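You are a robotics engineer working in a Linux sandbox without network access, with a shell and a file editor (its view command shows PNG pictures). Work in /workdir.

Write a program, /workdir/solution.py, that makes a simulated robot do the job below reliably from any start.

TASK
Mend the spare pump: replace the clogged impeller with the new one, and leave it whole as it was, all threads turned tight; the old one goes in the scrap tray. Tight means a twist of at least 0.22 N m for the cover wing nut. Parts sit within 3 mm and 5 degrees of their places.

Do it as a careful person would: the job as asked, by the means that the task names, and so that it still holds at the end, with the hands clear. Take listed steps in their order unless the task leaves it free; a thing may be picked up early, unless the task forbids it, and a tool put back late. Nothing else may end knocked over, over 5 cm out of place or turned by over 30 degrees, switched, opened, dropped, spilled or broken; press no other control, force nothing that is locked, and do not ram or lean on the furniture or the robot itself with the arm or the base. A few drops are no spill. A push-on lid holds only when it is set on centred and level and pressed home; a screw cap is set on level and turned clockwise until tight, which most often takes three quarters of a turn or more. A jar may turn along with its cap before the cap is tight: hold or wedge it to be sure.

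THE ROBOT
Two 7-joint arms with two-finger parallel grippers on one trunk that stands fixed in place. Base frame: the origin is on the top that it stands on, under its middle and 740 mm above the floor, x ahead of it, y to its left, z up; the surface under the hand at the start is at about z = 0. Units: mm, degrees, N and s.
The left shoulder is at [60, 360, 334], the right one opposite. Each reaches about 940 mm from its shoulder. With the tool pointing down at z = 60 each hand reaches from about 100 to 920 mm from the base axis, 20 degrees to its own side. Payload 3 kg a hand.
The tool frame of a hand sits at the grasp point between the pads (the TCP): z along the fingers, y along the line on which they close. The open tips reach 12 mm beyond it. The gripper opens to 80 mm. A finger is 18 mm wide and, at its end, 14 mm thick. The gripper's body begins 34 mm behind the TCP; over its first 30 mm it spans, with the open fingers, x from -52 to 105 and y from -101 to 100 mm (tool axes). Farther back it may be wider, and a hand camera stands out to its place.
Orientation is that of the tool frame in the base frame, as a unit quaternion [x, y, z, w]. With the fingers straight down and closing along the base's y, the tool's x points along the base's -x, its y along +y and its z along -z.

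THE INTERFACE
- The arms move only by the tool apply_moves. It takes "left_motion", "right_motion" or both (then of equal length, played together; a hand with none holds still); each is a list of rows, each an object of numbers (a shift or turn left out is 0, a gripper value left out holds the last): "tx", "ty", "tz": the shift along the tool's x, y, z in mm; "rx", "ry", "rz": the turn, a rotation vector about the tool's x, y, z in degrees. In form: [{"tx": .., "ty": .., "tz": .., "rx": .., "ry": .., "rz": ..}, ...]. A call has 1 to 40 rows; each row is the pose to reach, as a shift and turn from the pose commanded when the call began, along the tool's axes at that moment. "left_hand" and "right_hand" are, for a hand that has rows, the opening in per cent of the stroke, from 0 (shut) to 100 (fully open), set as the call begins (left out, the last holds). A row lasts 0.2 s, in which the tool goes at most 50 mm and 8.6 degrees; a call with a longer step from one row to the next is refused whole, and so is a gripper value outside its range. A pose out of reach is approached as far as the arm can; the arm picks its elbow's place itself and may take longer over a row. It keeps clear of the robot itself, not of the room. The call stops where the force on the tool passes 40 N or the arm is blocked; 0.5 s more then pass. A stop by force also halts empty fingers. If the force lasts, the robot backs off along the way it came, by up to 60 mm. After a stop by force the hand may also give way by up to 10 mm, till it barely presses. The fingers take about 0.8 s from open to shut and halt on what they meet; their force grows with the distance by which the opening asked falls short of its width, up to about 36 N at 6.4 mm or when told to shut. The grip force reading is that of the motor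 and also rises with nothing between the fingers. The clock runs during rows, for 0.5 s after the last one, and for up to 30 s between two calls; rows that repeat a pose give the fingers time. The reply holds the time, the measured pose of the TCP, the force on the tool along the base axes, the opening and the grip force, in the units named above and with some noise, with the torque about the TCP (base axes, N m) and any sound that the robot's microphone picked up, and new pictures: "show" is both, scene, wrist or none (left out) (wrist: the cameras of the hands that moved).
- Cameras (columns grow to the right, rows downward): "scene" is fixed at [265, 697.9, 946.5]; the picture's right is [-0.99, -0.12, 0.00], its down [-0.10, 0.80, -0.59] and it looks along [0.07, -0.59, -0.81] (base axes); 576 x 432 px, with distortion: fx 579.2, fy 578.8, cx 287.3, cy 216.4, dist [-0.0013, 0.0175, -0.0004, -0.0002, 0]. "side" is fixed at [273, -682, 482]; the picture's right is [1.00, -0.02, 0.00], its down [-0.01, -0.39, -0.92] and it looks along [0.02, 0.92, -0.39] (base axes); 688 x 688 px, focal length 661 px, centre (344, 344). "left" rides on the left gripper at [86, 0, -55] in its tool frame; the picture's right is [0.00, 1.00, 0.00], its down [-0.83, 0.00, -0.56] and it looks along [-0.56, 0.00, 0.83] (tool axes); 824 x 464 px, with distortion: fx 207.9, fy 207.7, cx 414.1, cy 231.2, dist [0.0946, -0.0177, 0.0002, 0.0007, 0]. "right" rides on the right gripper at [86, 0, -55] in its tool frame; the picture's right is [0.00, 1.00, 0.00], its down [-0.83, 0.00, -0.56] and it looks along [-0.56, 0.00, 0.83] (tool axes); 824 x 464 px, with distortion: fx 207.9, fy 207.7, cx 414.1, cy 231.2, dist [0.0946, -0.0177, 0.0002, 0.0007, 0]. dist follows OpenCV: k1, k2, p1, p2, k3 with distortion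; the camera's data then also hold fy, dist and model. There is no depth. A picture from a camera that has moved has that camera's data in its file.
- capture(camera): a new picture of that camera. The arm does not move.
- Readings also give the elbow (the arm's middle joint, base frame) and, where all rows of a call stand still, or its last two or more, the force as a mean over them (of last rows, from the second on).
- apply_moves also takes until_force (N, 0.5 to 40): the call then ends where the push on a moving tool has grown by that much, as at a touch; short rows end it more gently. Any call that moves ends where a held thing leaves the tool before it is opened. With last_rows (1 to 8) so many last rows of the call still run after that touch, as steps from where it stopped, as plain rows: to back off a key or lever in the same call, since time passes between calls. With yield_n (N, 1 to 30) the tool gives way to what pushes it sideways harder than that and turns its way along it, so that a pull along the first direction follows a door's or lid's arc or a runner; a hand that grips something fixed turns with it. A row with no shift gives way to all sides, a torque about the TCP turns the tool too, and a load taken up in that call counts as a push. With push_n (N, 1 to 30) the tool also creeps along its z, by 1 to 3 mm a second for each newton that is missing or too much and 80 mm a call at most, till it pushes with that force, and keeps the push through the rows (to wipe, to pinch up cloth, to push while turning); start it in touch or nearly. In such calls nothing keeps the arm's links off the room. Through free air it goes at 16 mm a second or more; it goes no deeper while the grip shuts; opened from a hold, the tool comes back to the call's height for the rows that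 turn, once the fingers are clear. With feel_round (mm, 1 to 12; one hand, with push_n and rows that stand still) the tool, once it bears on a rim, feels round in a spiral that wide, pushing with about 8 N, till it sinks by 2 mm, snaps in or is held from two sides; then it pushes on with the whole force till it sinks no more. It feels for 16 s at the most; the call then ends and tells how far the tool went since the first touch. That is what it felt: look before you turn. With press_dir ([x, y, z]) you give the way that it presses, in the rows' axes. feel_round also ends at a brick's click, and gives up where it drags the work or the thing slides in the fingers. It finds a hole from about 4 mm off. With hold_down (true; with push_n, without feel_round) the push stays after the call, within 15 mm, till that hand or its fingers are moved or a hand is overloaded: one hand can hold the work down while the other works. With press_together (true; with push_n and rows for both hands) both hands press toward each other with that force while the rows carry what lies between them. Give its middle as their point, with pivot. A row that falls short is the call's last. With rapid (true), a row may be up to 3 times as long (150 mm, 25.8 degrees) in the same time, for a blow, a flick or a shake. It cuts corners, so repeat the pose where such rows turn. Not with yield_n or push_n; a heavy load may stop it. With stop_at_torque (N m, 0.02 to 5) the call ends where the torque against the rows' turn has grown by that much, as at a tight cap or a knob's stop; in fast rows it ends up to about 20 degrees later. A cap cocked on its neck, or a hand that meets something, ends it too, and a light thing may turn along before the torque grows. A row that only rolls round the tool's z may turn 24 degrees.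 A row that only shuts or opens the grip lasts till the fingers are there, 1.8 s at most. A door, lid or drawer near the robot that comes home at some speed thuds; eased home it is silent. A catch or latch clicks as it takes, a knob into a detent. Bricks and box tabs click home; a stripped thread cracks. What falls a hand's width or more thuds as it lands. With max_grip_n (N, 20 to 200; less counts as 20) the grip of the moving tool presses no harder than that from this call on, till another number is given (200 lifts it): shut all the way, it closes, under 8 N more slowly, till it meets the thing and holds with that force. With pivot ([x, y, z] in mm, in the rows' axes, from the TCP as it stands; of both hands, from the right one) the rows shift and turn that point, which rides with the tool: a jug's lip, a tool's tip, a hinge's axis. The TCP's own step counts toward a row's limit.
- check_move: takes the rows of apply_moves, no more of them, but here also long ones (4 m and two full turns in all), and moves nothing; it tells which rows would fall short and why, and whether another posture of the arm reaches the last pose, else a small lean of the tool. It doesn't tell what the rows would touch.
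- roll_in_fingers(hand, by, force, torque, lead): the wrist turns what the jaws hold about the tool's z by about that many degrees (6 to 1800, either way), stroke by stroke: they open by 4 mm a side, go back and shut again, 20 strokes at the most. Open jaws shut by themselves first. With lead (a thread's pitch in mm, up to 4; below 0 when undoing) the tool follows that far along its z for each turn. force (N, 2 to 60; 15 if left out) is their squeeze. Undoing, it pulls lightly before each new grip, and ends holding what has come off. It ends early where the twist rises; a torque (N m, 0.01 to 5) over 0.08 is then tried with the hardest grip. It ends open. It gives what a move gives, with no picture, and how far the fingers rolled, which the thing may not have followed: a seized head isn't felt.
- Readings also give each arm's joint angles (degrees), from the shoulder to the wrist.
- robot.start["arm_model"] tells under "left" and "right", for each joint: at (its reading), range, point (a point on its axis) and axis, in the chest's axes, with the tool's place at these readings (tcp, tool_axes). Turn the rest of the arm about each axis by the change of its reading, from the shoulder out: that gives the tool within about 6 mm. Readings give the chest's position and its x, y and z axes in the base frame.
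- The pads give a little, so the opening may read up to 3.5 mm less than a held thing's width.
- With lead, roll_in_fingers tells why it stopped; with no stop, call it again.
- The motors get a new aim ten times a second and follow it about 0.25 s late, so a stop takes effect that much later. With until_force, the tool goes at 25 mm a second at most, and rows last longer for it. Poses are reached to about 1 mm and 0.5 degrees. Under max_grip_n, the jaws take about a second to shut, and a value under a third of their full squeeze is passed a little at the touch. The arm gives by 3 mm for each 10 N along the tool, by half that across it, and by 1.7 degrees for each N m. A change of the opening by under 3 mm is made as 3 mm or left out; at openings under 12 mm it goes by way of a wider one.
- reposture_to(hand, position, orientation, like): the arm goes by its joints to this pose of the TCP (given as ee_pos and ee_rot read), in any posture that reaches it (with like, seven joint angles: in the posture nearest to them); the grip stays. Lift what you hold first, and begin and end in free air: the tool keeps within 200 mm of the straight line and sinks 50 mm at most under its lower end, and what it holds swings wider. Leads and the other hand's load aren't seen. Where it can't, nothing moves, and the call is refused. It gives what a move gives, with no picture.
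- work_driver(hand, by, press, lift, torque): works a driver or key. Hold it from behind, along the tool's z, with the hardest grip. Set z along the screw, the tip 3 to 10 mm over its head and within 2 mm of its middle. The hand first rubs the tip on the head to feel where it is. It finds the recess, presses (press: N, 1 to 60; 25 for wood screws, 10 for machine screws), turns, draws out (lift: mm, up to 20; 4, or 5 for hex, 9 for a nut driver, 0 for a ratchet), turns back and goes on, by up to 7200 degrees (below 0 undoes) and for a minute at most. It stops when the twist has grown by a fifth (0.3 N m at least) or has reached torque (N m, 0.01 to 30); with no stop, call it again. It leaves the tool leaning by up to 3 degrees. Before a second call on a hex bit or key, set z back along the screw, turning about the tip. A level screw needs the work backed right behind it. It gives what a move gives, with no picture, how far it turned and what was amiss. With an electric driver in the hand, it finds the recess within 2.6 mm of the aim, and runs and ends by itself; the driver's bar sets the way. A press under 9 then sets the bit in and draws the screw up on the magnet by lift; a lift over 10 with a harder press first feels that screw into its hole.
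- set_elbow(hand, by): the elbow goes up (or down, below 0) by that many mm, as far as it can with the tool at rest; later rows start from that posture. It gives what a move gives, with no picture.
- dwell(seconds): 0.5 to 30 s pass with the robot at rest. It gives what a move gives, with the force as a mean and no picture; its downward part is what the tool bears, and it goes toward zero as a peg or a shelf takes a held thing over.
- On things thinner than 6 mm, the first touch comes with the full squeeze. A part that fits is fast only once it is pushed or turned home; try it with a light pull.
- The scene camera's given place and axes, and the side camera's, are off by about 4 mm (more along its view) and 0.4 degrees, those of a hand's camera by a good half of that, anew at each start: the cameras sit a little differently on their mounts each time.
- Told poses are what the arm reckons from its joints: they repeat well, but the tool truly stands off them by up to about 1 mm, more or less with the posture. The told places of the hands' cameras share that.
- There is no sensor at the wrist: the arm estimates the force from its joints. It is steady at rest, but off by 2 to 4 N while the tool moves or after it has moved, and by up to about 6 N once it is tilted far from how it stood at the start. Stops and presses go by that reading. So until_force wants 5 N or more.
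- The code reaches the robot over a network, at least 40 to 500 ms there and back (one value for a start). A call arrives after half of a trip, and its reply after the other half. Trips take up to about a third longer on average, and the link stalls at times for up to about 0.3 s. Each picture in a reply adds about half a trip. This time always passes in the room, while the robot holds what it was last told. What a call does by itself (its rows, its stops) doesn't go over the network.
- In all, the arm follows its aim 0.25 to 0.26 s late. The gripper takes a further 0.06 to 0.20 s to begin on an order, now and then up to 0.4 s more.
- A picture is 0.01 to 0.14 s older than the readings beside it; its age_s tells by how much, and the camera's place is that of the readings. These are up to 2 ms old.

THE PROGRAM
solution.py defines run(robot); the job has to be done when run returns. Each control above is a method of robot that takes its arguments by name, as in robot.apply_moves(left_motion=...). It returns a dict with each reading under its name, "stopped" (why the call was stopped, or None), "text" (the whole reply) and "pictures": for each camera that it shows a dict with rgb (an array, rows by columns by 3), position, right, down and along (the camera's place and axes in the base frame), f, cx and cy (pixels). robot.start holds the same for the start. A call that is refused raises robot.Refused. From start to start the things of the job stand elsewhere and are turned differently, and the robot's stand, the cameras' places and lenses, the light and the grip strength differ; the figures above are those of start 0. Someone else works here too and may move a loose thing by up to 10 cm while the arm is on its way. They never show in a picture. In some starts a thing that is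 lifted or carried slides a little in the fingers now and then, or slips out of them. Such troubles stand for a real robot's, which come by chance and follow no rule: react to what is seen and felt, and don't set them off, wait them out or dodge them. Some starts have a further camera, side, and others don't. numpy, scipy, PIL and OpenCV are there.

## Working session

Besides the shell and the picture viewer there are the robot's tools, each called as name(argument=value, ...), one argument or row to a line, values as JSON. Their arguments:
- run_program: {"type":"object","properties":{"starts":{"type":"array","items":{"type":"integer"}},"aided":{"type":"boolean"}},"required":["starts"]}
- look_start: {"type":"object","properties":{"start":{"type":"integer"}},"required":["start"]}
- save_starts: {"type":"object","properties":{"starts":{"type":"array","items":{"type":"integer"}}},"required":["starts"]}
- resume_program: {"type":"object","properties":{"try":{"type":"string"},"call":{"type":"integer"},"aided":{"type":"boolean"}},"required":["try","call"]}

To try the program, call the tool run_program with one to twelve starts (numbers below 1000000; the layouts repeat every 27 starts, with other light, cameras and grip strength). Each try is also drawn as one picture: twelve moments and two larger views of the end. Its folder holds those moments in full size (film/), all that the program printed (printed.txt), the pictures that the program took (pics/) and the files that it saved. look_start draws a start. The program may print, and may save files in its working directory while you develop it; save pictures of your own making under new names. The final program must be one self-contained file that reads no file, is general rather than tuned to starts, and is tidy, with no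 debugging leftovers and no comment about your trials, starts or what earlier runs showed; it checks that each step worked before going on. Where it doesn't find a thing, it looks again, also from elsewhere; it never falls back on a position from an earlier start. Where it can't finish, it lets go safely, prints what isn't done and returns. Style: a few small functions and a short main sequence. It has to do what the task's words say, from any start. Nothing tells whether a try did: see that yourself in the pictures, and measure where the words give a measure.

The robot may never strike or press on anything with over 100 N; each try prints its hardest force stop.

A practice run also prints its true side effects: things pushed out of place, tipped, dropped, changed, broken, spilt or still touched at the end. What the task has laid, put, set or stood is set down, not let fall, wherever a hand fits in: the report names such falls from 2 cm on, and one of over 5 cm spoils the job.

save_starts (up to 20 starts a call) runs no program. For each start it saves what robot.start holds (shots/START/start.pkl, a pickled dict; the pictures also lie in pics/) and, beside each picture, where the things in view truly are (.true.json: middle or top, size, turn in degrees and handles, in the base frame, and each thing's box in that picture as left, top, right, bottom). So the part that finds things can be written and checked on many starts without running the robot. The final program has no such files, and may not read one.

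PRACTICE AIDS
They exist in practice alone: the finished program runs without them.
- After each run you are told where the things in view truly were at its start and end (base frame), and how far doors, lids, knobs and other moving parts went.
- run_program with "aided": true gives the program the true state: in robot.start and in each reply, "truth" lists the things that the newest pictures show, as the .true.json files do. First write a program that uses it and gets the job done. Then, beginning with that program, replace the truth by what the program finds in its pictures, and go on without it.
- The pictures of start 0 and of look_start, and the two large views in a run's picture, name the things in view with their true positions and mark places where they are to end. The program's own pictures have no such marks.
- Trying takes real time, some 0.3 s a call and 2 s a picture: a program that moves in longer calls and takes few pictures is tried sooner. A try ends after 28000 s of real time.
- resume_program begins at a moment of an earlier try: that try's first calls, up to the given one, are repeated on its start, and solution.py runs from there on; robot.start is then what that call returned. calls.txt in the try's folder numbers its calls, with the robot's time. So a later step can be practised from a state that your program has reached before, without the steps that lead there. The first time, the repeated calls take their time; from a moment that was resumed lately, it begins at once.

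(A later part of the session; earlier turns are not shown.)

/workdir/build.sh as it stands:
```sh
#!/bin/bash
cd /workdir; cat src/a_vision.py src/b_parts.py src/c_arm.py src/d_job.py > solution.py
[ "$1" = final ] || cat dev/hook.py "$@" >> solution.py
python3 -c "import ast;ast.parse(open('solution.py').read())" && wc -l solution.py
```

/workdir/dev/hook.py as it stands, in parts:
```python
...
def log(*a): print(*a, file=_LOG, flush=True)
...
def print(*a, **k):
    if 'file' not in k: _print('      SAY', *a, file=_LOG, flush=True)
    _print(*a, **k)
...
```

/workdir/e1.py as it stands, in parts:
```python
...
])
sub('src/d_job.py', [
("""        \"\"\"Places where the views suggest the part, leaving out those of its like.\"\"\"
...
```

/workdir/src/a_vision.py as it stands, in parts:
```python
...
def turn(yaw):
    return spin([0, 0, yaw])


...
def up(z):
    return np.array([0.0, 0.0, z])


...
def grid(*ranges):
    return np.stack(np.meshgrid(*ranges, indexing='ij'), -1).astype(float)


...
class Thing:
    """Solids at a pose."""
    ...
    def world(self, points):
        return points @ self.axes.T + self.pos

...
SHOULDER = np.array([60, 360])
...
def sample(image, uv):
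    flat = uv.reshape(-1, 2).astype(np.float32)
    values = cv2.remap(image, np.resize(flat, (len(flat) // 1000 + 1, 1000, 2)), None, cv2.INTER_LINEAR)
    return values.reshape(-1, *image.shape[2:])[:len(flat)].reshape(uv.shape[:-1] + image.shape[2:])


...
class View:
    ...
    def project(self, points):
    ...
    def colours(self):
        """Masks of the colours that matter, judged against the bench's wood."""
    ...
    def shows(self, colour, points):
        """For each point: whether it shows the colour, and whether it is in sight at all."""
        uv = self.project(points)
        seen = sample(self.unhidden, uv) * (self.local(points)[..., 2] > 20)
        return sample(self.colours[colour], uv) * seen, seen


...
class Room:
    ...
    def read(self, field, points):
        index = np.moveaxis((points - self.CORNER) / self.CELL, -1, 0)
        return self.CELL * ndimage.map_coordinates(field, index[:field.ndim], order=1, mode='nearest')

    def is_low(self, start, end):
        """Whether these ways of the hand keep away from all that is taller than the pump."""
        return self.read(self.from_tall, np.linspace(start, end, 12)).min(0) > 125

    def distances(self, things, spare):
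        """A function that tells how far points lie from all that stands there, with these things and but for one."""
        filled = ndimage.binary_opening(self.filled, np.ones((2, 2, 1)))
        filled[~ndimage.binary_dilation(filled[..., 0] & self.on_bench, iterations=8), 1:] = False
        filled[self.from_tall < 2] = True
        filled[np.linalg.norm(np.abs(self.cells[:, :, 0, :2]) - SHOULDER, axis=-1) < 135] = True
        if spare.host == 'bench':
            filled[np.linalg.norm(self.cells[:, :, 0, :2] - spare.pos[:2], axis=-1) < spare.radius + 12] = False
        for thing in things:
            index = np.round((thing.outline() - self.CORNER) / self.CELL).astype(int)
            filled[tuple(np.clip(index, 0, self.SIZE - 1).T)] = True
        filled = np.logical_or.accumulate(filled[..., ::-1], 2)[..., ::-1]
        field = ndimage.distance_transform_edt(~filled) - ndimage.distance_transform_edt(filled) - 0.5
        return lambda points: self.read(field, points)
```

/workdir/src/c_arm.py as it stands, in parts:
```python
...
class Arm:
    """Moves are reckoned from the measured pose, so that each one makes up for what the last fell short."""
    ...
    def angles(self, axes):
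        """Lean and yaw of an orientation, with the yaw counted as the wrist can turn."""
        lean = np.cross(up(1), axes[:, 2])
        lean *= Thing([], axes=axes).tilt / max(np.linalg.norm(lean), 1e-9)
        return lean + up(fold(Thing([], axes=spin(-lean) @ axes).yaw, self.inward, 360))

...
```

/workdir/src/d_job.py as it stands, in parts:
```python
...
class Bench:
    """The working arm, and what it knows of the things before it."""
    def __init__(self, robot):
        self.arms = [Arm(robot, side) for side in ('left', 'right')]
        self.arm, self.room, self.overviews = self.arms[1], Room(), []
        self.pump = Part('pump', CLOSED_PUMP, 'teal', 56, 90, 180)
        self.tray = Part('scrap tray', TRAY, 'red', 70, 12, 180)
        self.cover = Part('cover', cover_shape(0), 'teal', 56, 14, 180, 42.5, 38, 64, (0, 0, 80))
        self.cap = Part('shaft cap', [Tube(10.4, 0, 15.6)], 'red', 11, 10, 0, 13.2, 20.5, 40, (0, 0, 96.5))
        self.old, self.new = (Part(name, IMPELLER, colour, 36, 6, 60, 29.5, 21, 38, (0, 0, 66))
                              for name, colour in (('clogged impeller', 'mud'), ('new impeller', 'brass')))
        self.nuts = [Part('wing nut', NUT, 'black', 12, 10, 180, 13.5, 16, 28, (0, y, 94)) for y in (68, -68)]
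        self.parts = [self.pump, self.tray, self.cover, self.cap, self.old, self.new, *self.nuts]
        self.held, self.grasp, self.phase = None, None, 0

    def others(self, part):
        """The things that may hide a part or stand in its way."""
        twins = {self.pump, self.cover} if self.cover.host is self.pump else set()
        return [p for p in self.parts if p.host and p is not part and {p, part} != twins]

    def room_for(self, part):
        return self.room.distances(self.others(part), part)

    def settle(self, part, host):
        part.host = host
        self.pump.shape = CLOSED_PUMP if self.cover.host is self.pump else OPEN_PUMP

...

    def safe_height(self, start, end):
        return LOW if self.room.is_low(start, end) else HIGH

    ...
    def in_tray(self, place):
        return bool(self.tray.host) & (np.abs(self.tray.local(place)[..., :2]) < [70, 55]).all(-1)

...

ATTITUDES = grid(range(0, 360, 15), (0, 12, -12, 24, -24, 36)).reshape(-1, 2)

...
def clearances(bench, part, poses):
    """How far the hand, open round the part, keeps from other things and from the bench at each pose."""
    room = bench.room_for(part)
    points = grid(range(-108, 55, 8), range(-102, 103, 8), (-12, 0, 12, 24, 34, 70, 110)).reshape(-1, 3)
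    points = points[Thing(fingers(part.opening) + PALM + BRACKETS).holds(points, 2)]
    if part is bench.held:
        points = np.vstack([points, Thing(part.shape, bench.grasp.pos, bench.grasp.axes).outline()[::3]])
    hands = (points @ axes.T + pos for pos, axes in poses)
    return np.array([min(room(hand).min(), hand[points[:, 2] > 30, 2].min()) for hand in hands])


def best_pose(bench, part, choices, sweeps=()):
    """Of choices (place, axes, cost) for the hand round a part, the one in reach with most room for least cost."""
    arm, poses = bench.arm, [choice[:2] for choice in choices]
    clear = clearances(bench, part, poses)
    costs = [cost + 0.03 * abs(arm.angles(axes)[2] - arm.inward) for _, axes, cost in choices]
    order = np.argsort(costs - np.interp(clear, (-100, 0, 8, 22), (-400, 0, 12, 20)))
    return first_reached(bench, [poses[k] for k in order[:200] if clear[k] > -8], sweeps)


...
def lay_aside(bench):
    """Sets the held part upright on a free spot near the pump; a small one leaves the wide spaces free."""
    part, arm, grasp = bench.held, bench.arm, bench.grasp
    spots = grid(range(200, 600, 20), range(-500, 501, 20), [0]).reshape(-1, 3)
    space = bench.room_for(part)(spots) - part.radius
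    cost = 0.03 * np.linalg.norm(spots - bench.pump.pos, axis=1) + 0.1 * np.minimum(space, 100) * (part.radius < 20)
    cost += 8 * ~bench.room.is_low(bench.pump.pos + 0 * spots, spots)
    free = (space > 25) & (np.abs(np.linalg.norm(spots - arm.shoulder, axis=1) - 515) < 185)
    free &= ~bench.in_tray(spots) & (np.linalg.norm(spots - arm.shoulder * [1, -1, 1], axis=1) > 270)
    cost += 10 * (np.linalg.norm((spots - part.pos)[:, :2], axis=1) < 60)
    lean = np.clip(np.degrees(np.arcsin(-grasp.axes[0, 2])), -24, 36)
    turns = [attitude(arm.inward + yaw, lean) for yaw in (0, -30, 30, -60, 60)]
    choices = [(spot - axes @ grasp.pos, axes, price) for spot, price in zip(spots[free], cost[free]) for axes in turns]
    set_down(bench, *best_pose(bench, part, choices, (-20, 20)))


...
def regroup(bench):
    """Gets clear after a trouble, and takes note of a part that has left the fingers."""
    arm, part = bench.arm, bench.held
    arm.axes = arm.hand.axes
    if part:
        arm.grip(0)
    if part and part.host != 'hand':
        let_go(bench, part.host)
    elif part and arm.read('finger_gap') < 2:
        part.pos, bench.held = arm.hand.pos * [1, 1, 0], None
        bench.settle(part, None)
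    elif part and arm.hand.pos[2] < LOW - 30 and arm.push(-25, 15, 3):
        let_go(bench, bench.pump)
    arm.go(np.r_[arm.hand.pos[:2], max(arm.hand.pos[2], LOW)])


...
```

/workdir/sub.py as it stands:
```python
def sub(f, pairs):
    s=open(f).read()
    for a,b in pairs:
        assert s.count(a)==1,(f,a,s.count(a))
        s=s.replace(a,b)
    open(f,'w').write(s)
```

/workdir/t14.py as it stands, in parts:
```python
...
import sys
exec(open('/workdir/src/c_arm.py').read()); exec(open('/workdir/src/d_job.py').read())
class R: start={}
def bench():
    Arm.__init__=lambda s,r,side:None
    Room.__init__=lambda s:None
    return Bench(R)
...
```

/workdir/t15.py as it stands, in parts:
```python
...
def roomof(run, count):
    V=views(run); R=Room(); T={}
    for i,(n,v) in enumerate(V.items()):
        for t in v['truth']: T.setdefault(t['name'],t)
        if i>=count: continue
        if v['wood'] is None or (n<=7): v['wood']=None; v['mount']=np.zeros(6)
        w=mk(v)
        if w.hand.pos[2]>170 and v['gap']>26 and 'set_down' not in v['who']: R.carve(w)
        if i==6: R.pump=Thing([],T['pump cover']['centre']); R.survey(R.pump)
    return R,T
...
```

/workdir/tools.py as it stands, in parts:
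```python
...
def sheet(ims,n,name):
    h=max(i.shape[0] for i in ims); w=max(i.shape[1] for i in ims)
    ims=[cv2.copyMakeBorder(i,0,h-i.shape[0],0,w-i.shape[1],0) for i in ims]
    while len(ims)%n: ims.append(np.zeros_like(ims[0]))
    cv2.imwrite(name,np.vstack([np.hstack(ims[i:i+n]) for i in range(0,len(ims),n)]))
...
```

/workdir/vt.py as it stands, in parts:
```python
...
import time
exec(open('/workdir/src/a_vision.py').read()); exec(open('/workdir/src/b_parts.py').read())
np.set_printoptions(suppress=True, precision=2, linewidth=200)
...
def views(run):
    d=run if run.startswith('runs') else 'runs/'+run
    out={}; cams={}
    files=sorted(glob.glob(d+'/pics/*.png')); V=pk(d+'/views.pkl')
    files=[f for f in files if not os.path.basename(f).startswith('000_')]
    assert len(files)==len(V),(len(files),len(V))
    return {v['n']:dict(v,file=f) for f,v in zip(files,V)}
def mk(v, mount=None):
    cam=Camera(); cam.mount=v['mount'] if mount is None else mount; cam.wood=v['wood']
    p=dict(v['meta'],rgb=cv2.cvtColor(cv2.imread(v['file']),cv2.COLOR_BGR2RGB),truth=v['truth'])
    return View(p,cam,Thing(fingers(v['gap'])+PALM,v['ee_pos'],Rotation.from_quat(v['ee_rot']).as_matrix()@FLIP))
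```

View /workdir/v/a.png

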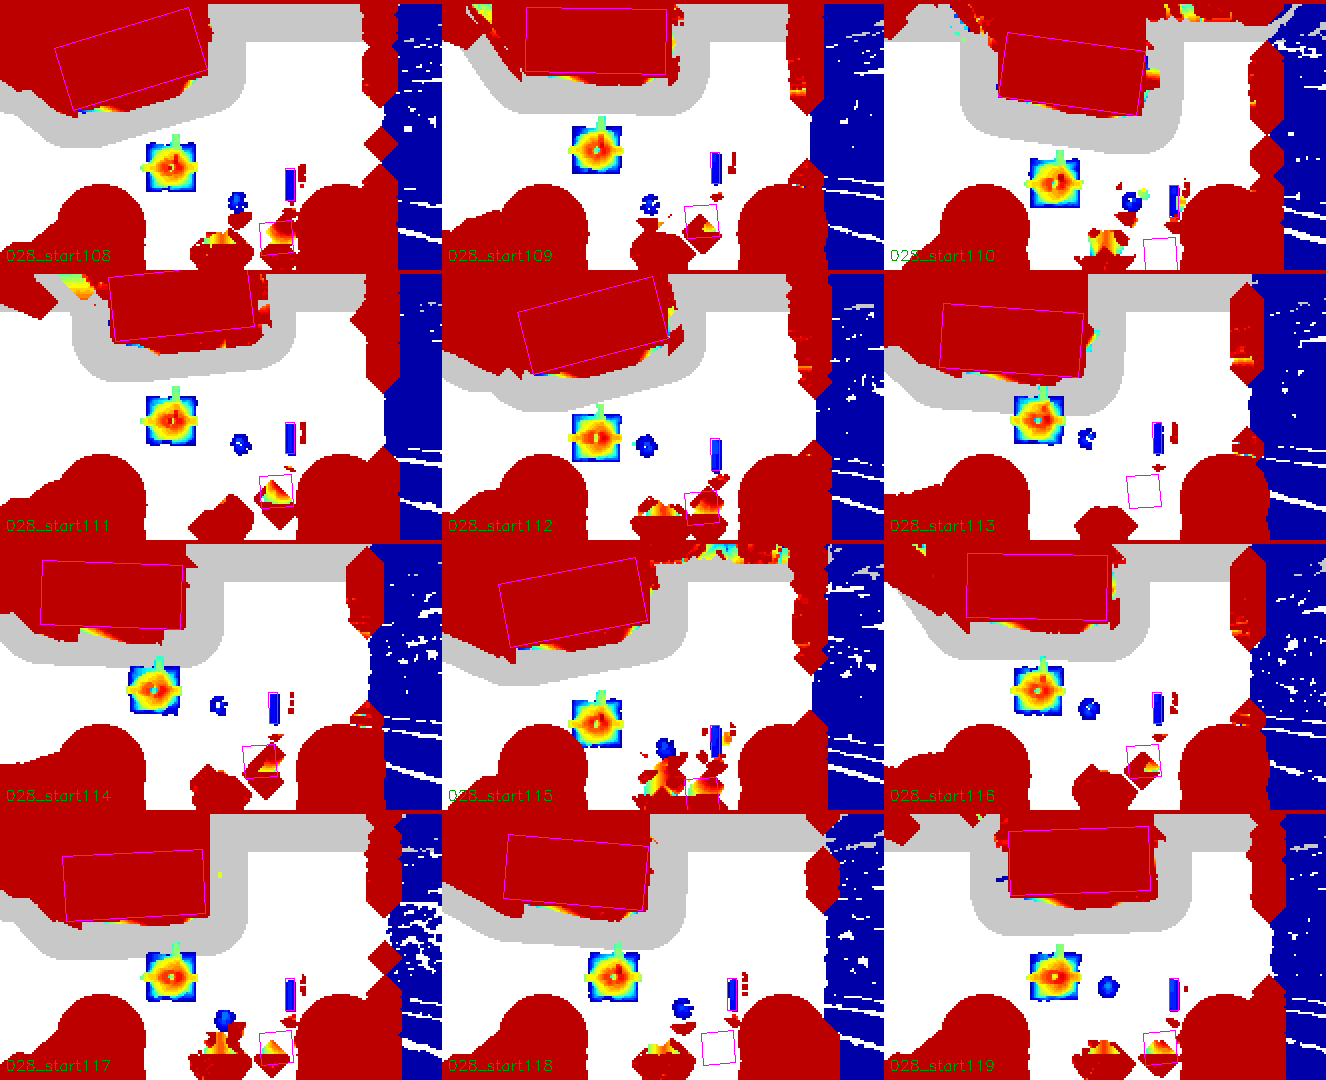

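```bash
cd /workdir; cat > t16.py <<'E'
from vt import *
import sys
ims=[]
for r in sys.argv[1:]:
    V=views(r); T={}
    for v in V.values():
        for t in v['truth']: T.setdefault(t['name'],t)
    c=np.array(T['grease tub']['centre']); best=None
    for i,(n,v) in enumerate(V.items()):
        if i>12 or v['wood'] is None or v['ee_pos'][2]<170 or n<8: continue
        w=mk(v); a=np.linspace(0,6.28,30); pts=np.vstack([c+np.c_[46*np.cos(a),46*np.sin(a),0*a+z] for z in (-33,33)])
        inner=c+grid(range(-28,29,7),range(-28,29,7),range(-25,35,8)).reshape(-1,3)
        s,seen=w.shows('wood',inner)
        if best is None or s.sum()>best[0]: best=(s.sum(),w,w.project(pts),inner)
    _,w,uv,inner=best
    lo=np.maximum(uv.min(0)-25,0).astype(int); hi=np.minimum(uv.max(0)+25,[824,464]).astype(int)
    L=np.log((w.image+0.02)/(w.camera.wood+0.02)); 
    def stat(p):
        x=sample(L,w.project(p[w.shows('wood',p)[0]>0.7])); return np.percentile(np.c_[x[:,0]-x[:,1],x[:,1],x[:,2]-x[:,1]],[5,50,95],axis=0).T.round(2).tolist()
    print(r,'tub',stat(inner),'bench',stat(grid(range(200,600,10),range(-350,-200,10),[0]).reshape(-1,3)) if w.shows('wood',grid(range(200,600,10),range(-350,-200,10),[0]))[0].sum()>5 else '')
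    im=w.picture['rgb'][lo[1]:hi[1],lo[0]:hi[0],::-1]; m=(w.colours['wood'][lo[1]:hi[1],lo[0]:hi[0],None]*[255,255,255]).astype(np.uint8)
    ims.append(cv2.resize(np.hstack([im,m]),(440,220)))
sheet(ims,3,'v/a.png')
E
python3 t16.py 028_start108 028_start109 028_start110 028_start113 028_start114 028_start118
```

```text
028_start108 tub [[-0.07, -0.02, 0.06], [-0.49, -0.26, -0.08], [-0.06, 0.05, 0.11]] bench 
028_start109 tub [[-0.06, -0.02, 0.04], [-0.35, -0.18, -0.03], [-0.04, 0.05, 0.11]] bench [[-0.02, -0.01, -0.0], [-0.01, 0.05, 0.11], [-0.02, -0.02, 0.0]]
028_start110 tub [[-0.06, -0.02, 0.03], [-0.59, -0.36, -0.22], [-0.04, 0.03, 0.1]] bench 
028_start113 tub [[-0.07, -0.03, 0.05], [-0.39, -0.12, 0.02], [-0.08, 0.05, 0.11]] bench [[-0.1, -0.02, -0.0], [-0.0, 0.1, 0.15], [-0.03, -0.02, 0.0]]
028_start114 tub [[-0.05, 0.0, 0.07], [-0.44, -0.24, -0.09], [-0.06, 0.05, 0.11]] bench [[-0.06, -0.03, 0.01], [-0.04, 0.07, 0.14], [-0.01, -0.01, 0.03]]
028_start118 tub [[-0.09, -0.04, 0.03], [-0.37, -0.17, 0.04], [-0.06, 0.05, 0.11]] bench 
```

View /workdir/v/a.png

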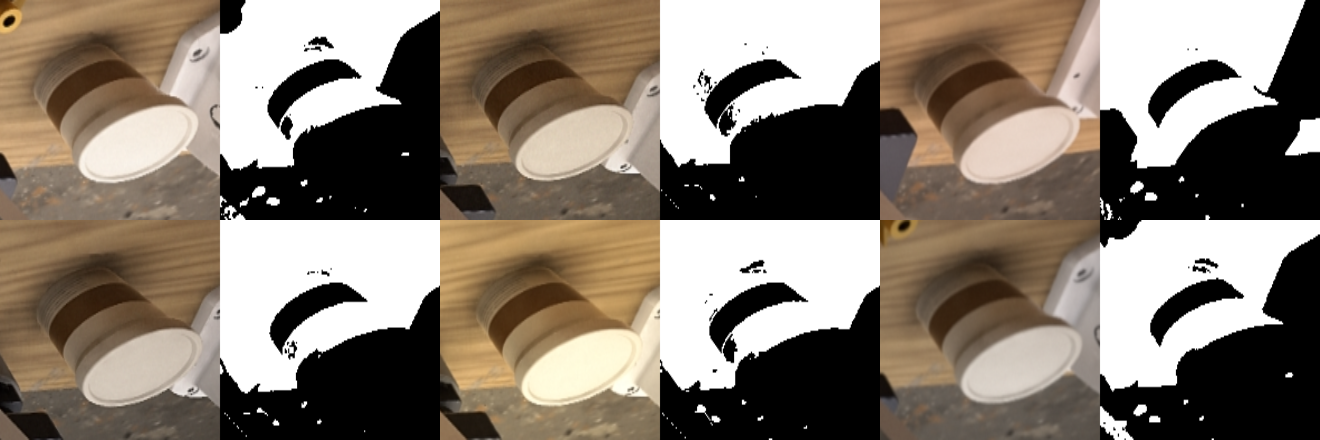

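```bash
cd /workdir; cat > e2.py <<'E'
from sub import sub
sub('src/a_vision.py', [("iterations=8), 1:] = False", "iterations=8), 11:] = False")])
sub('src/d_job.py', [
("(-12, 0, 12, 24, 34, 70, 110)", "(-12, 0, 12, 24, 34, 40, 56, 80, 110)"),
("""    \"\"\"Sets the held part upright on a free spot near the pump; a small one leaves the wide spaces free.\"\"\"
    part, arm, grasp = bench.held, bench.arm, bench.grasp
    spots = grid(range(200, 600, 20), range(-500, 501, 20), [0]).reshape(-1, 3)
    space = bench.room_for(part)(spots) - part.radius
    cost = 0.03 * np.linalg.norm(spots - bench.pump.pos, axis=1) + 0.1 * np.minimum(space, 100) * (part.radius < 20)
    cost += 8 * ~bench.room.is_low(bench.pump.pos + 0 * spots, spots)
    free = (space > 25) & (np.abs(np.linalg.norm(spots - arm.shoulder, axis=1) - 515) < 185)
    free &= ~bench.in_tray(spots) & (np.linalg.norm(spots - arm.shoulder * [1, -1, 1], axis=1) > 270)
    cost += 10 * (np.linalg.norm((spots - part.pos)[:, :2], axis=1) < 60)
""", """    \"\"\"Sets the held part upright on a free spot near the pump, with elbow room round it.\"\"\"
    part, arm, grasp, room = bench.held, bench.arm, bench.grasp, bench.room_for(bench.held)
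    spots = grid(range(200, 600, 20), range(-500, 501, 20), [0]).reshape(-1, 3)
    reach = np.abs(np.linalg.norm(spots - arm.shoulder, axis=1) - 530)
    free = (room(spots) > part.radius + 25) & (reach < 190) & ~bench.in_tray(spots)
    free &= np.linalg.norm(spots - arm.shoulder * [1, -1, 1], axis=1) > 270
    cost = 0.03 * np.linalg.norm(spots - bench.pump.pos, axis=1) - 0.25 * np.minimum(room(spots + up(135)), 130)
    cost += 0.2 * np.maximum(reach - 140, 0) + 8 * ~bench.room.is_low(bench.pump.pos + 0 * spots, spots)
    cost += 10 * (np.linalg.norm((spots - part.pos)[:, :2], axis=1) < 60)
"""),
])
E
python3 e2.py; cat > t17.py <<'E'
from t15 import *
import vt
exec(open('/workdir/src/c_arm.py').read()); exec(open('/workdir/src/d_job.py').read())
def _init(s,r,side):
    s.side=side; s.inward=90 if side=='right' else -90; s.shoulder=np.r_[SHOULDER*[1,-np.sign(s.inward)],0]
Arm.__init__=_init
first_reached=lambda b,poses,sweeps=():poses[0]
def set_down(b,pos,axes):
    p=b.held; c=clearances(b,p,[(pos,axes)])[0]; p.pos=pos*[1,1,0]; p.axes=axes@b.grasp.axes; b.settle(p,'bench'); b.held=None
    b.out.append((p,round(c),round(float(b.room_for(p)(p.pos[None]+up(135))[0]))))
ims=[]
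for r in sys.argv[1:]:
    R,T=roomof(r,9); b=Bench(None); b.room=R; b.out=[]
    P=lambda n:np.r_[T[n]['centre'][:2],0]
    b.pump.pos=P('pump cover'); b.pump.host='bench'; b.arm=b.arms[int(b.pump.pos[1]>0)]
    b.tray.pos,b.tray.axes,b.tray.host=P('scrap tray'),turn(T['scrap tray']['yaw']),'bench'
    b.new.pos,b.new.host=P('new impeller'),'bench'
    for p in (*b.nuts,b.cover,b.cap):
        p.pos=b.pump.world(p.seat); p.host='hand'; b.held=p; b.grasp=Thing([],up(-p.grip),turn(90*(p is b.cover))); lay_aside(b)
    f=R.distances(b.others(b.old),type('S',(),dict(host=None)))
    h=(f(R.cells)<0).sum(2); k=2
    im=cv2.applyColorMap((h*10).astype(np.uint8),cv2.COLORMAP_JET); im[h==0]=255
    im[(R.from_tall*6<125)&(h==0)]=(200,200,200)
    im=cv2.resize(im[::-1,::-1],None,fx=k,fy=k,interpolation=cv2.INTER_NEAREST)
    px=lambda c:np.c_[(220-(c[:,1]+660)/6)*k,(134-(c[:,0]+60)/6)*k].astype(np.int32)
    L=T.get('grease tub')
    if L: cv2.circle(im,tuple(px(np.array([L['centre']]))[0].tolist()),16,(255,0,255))
    for p,c,l in b.out: cv2.circle(im,tuple(px(p.pos[None])[0].tolist()),8,(0,200,0))
    cv2.putText(im,r[4:]+' '+' '.join(f'{c}/{l}' for p,c,l in b.out),(5,14),0,.45,(255,255,255))
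    ims.append(im)
sheet(ims,3,'v/a.png')
E
time python3 t17.py 028_start108 028_start109 028_start110 028_start113 028_start114 028_start115 028_start118 025_start14 025_start18 025_start19 025_start21 025_start24 025_start101 025_start104 025_start107
```

```text
real	0m46.542s
user	0m55.522s
sys	0m2.217s
```

View /workdir/v/a.png

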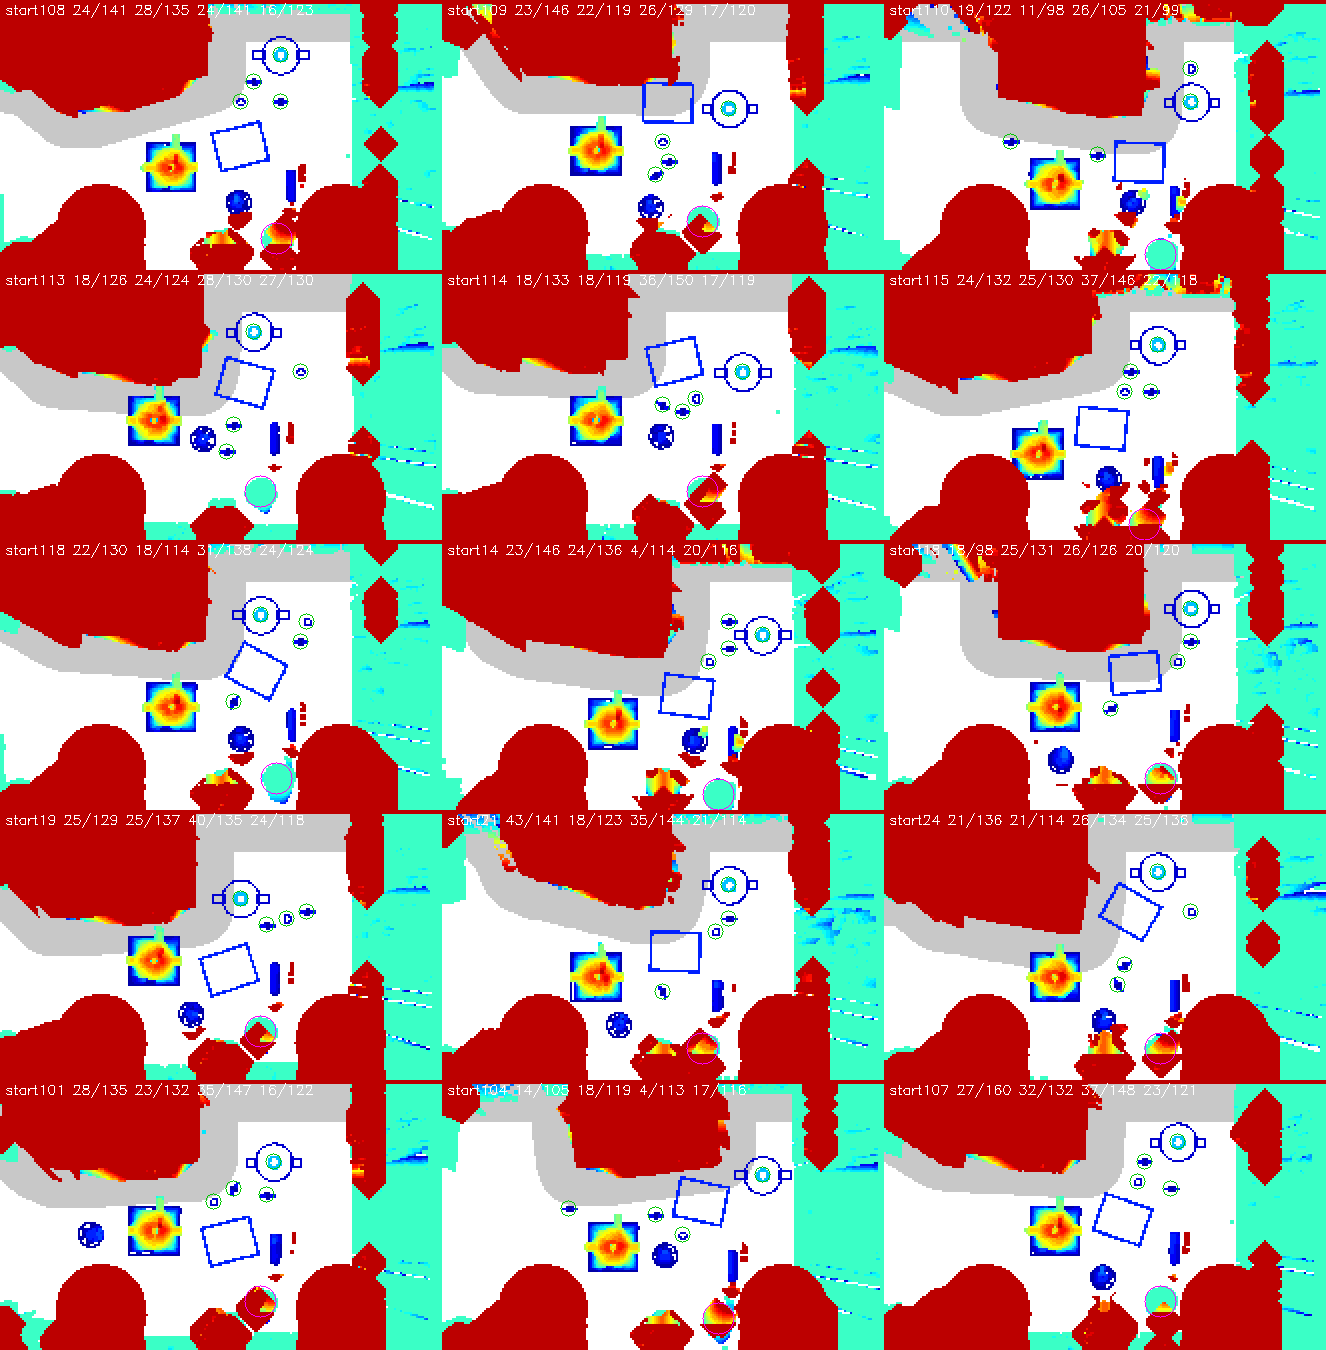

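```bash
cd /workdir; cat > e3.py <<'E'
from sub import sub
sub('src/a_vision.py', [("""        filled[~ndimage.binary_dilation(filled[..., 0] & self.on_bench, iterations=8), 11:] = False
""", """        filled[~ndimage.binary_dilation(filled[..., 0] & self.on_bench, iterations=8), 11:] = False
        filled[:, ~ndimage.binary_erosion(self.on_bench, iterations=4), 1:] = False
""")])
sub('src/d_job.py', [
("self.held, self.grasp, self.phase = None, None, 0", "self.held, self.grasp, self.phase, self.snags = None, None, 0, []"),
("""    costs = [cost + 0.03 * abs(arm.angles(axes)[2] - arm.inward) for _, axes, cost in choices]
""", """    costs = [cost + 0.03 * abs(arm.angles(axes)[2] - arm.inward) + 30 * bench.snagged(pos, axes)
             for pos, axes, cost in choices]
"""),
("""    def safe_height(self, start, end):
""", """    def snagged(self, pos, axes):
        \"\"\"Whether the hand has run into trouble at much the same pose before.\"\"\"
        return any(np.linalg.norm((hand.pos - pos)[:2]) < 20 and np.trace(hand.axes.T @ axes) > 2.6
                   for hand in self.snags)

    def safe_height(self, start, end):
"""),
("""    arm.axes = arm.hand.axes
""", """    arm.axes = arm.hand.axes
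    bench.snags.append(arm.hand)
"""),
("ATTITUDES = grid(range(0, 360, 15), (0, 12, -12, 24, -24, 36))", "ATTITUDES = grid(range(0, 360, 15), (0, 12, -12, 22, -22, 32, 42))"),
("-grasp.axes[0, 2])), -24, 36)", "-grasp.axes[0, 2])), -22, 42)"),
])
E
python3 e3.py; python3 t17.py 028_start108 028_start109 028_start110  025_start14 025_start18 025_start104; ./build.sh
```

```text
1233 solution.py
```

View /workdir/v/a.png

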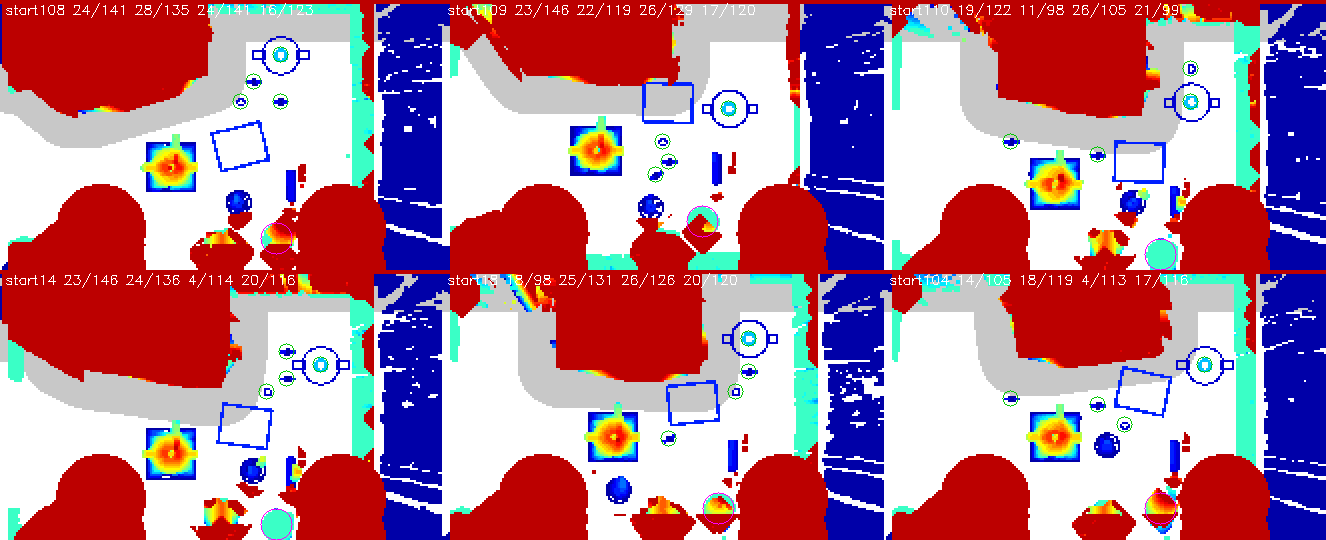

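```bash
cd /workdir; cat > t18.py <<'E'
from t15 import *
for r in sys.argv[1:]:
    R,T=roomof(r,7)
    foot=ndimage.binary_closing(R.filled[...,0],iterations=2)
    o=ndimage.binary_opening(~foot,np.ones((20,10)))
    print(r,[(int(y),int(o[:,j].sum())) for j,y in enumerate(R.cells[0,:,0,1]) if -470<y<-350 and j%2==0], 'min',o[:,55:200].sum(0).min())
E
python3 t18.py 028_start108 028_start109 028_start110  025_start14 025_start18 025_start104
```

```text
028_start108 [(-468, 79), (-456, 109), (-444, 109), (-432, 109), (-420, 109), (-408, 108), (-396, 108), (-384, 107), (-372, 107), (-360, 103)] min 51
028_start109 [(-468, 0), (-456, 0), (-444, 0), (-432, 34), (-420, 75), (-408, 76), (-396, 103), (-384, 103), (-372, 103), (-360, 103)] min 51
028_start110 [(-468, 105), (-456, 105), (-444, 105), (-432, 105), (-420, 105), (-408, 103), (-396, 105), (-384, 105), (-372, 105), (-360, 105)] min 57
025_start14 [(-468, 100), (-456, 101), (-444, 101), (-432, 101), (-420, 101), (-408, 101), (-396, 101), (-384, 103), (-372, 103), (-360, 103)] min 49
025_start18 [(-468, 108), (-456, 109), (-444, 109), (-432, 109), (-420, 109), (-408, 108), (-396, 107), (-384, 106), (-372, 106), (-360, 106)] min 41
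025_start104 [(-468, 84), (-456, 108), (-444, 109), (-432, 109), (-420, 109), (-408, 109), (-396, 108), (-384, 106), (-372, 106), (-360, 106)] min 67
```

```bash
cd /workdir; python3 - <<'E'
from sub import sub
sub('src/a_vision.py', [("""        filled[:, ~ndimage.binary_erosion(self.on_bench, iterations=4), 1:] = False
""", "")])
E
./build.sh
```

```text
1232 solution.py
```

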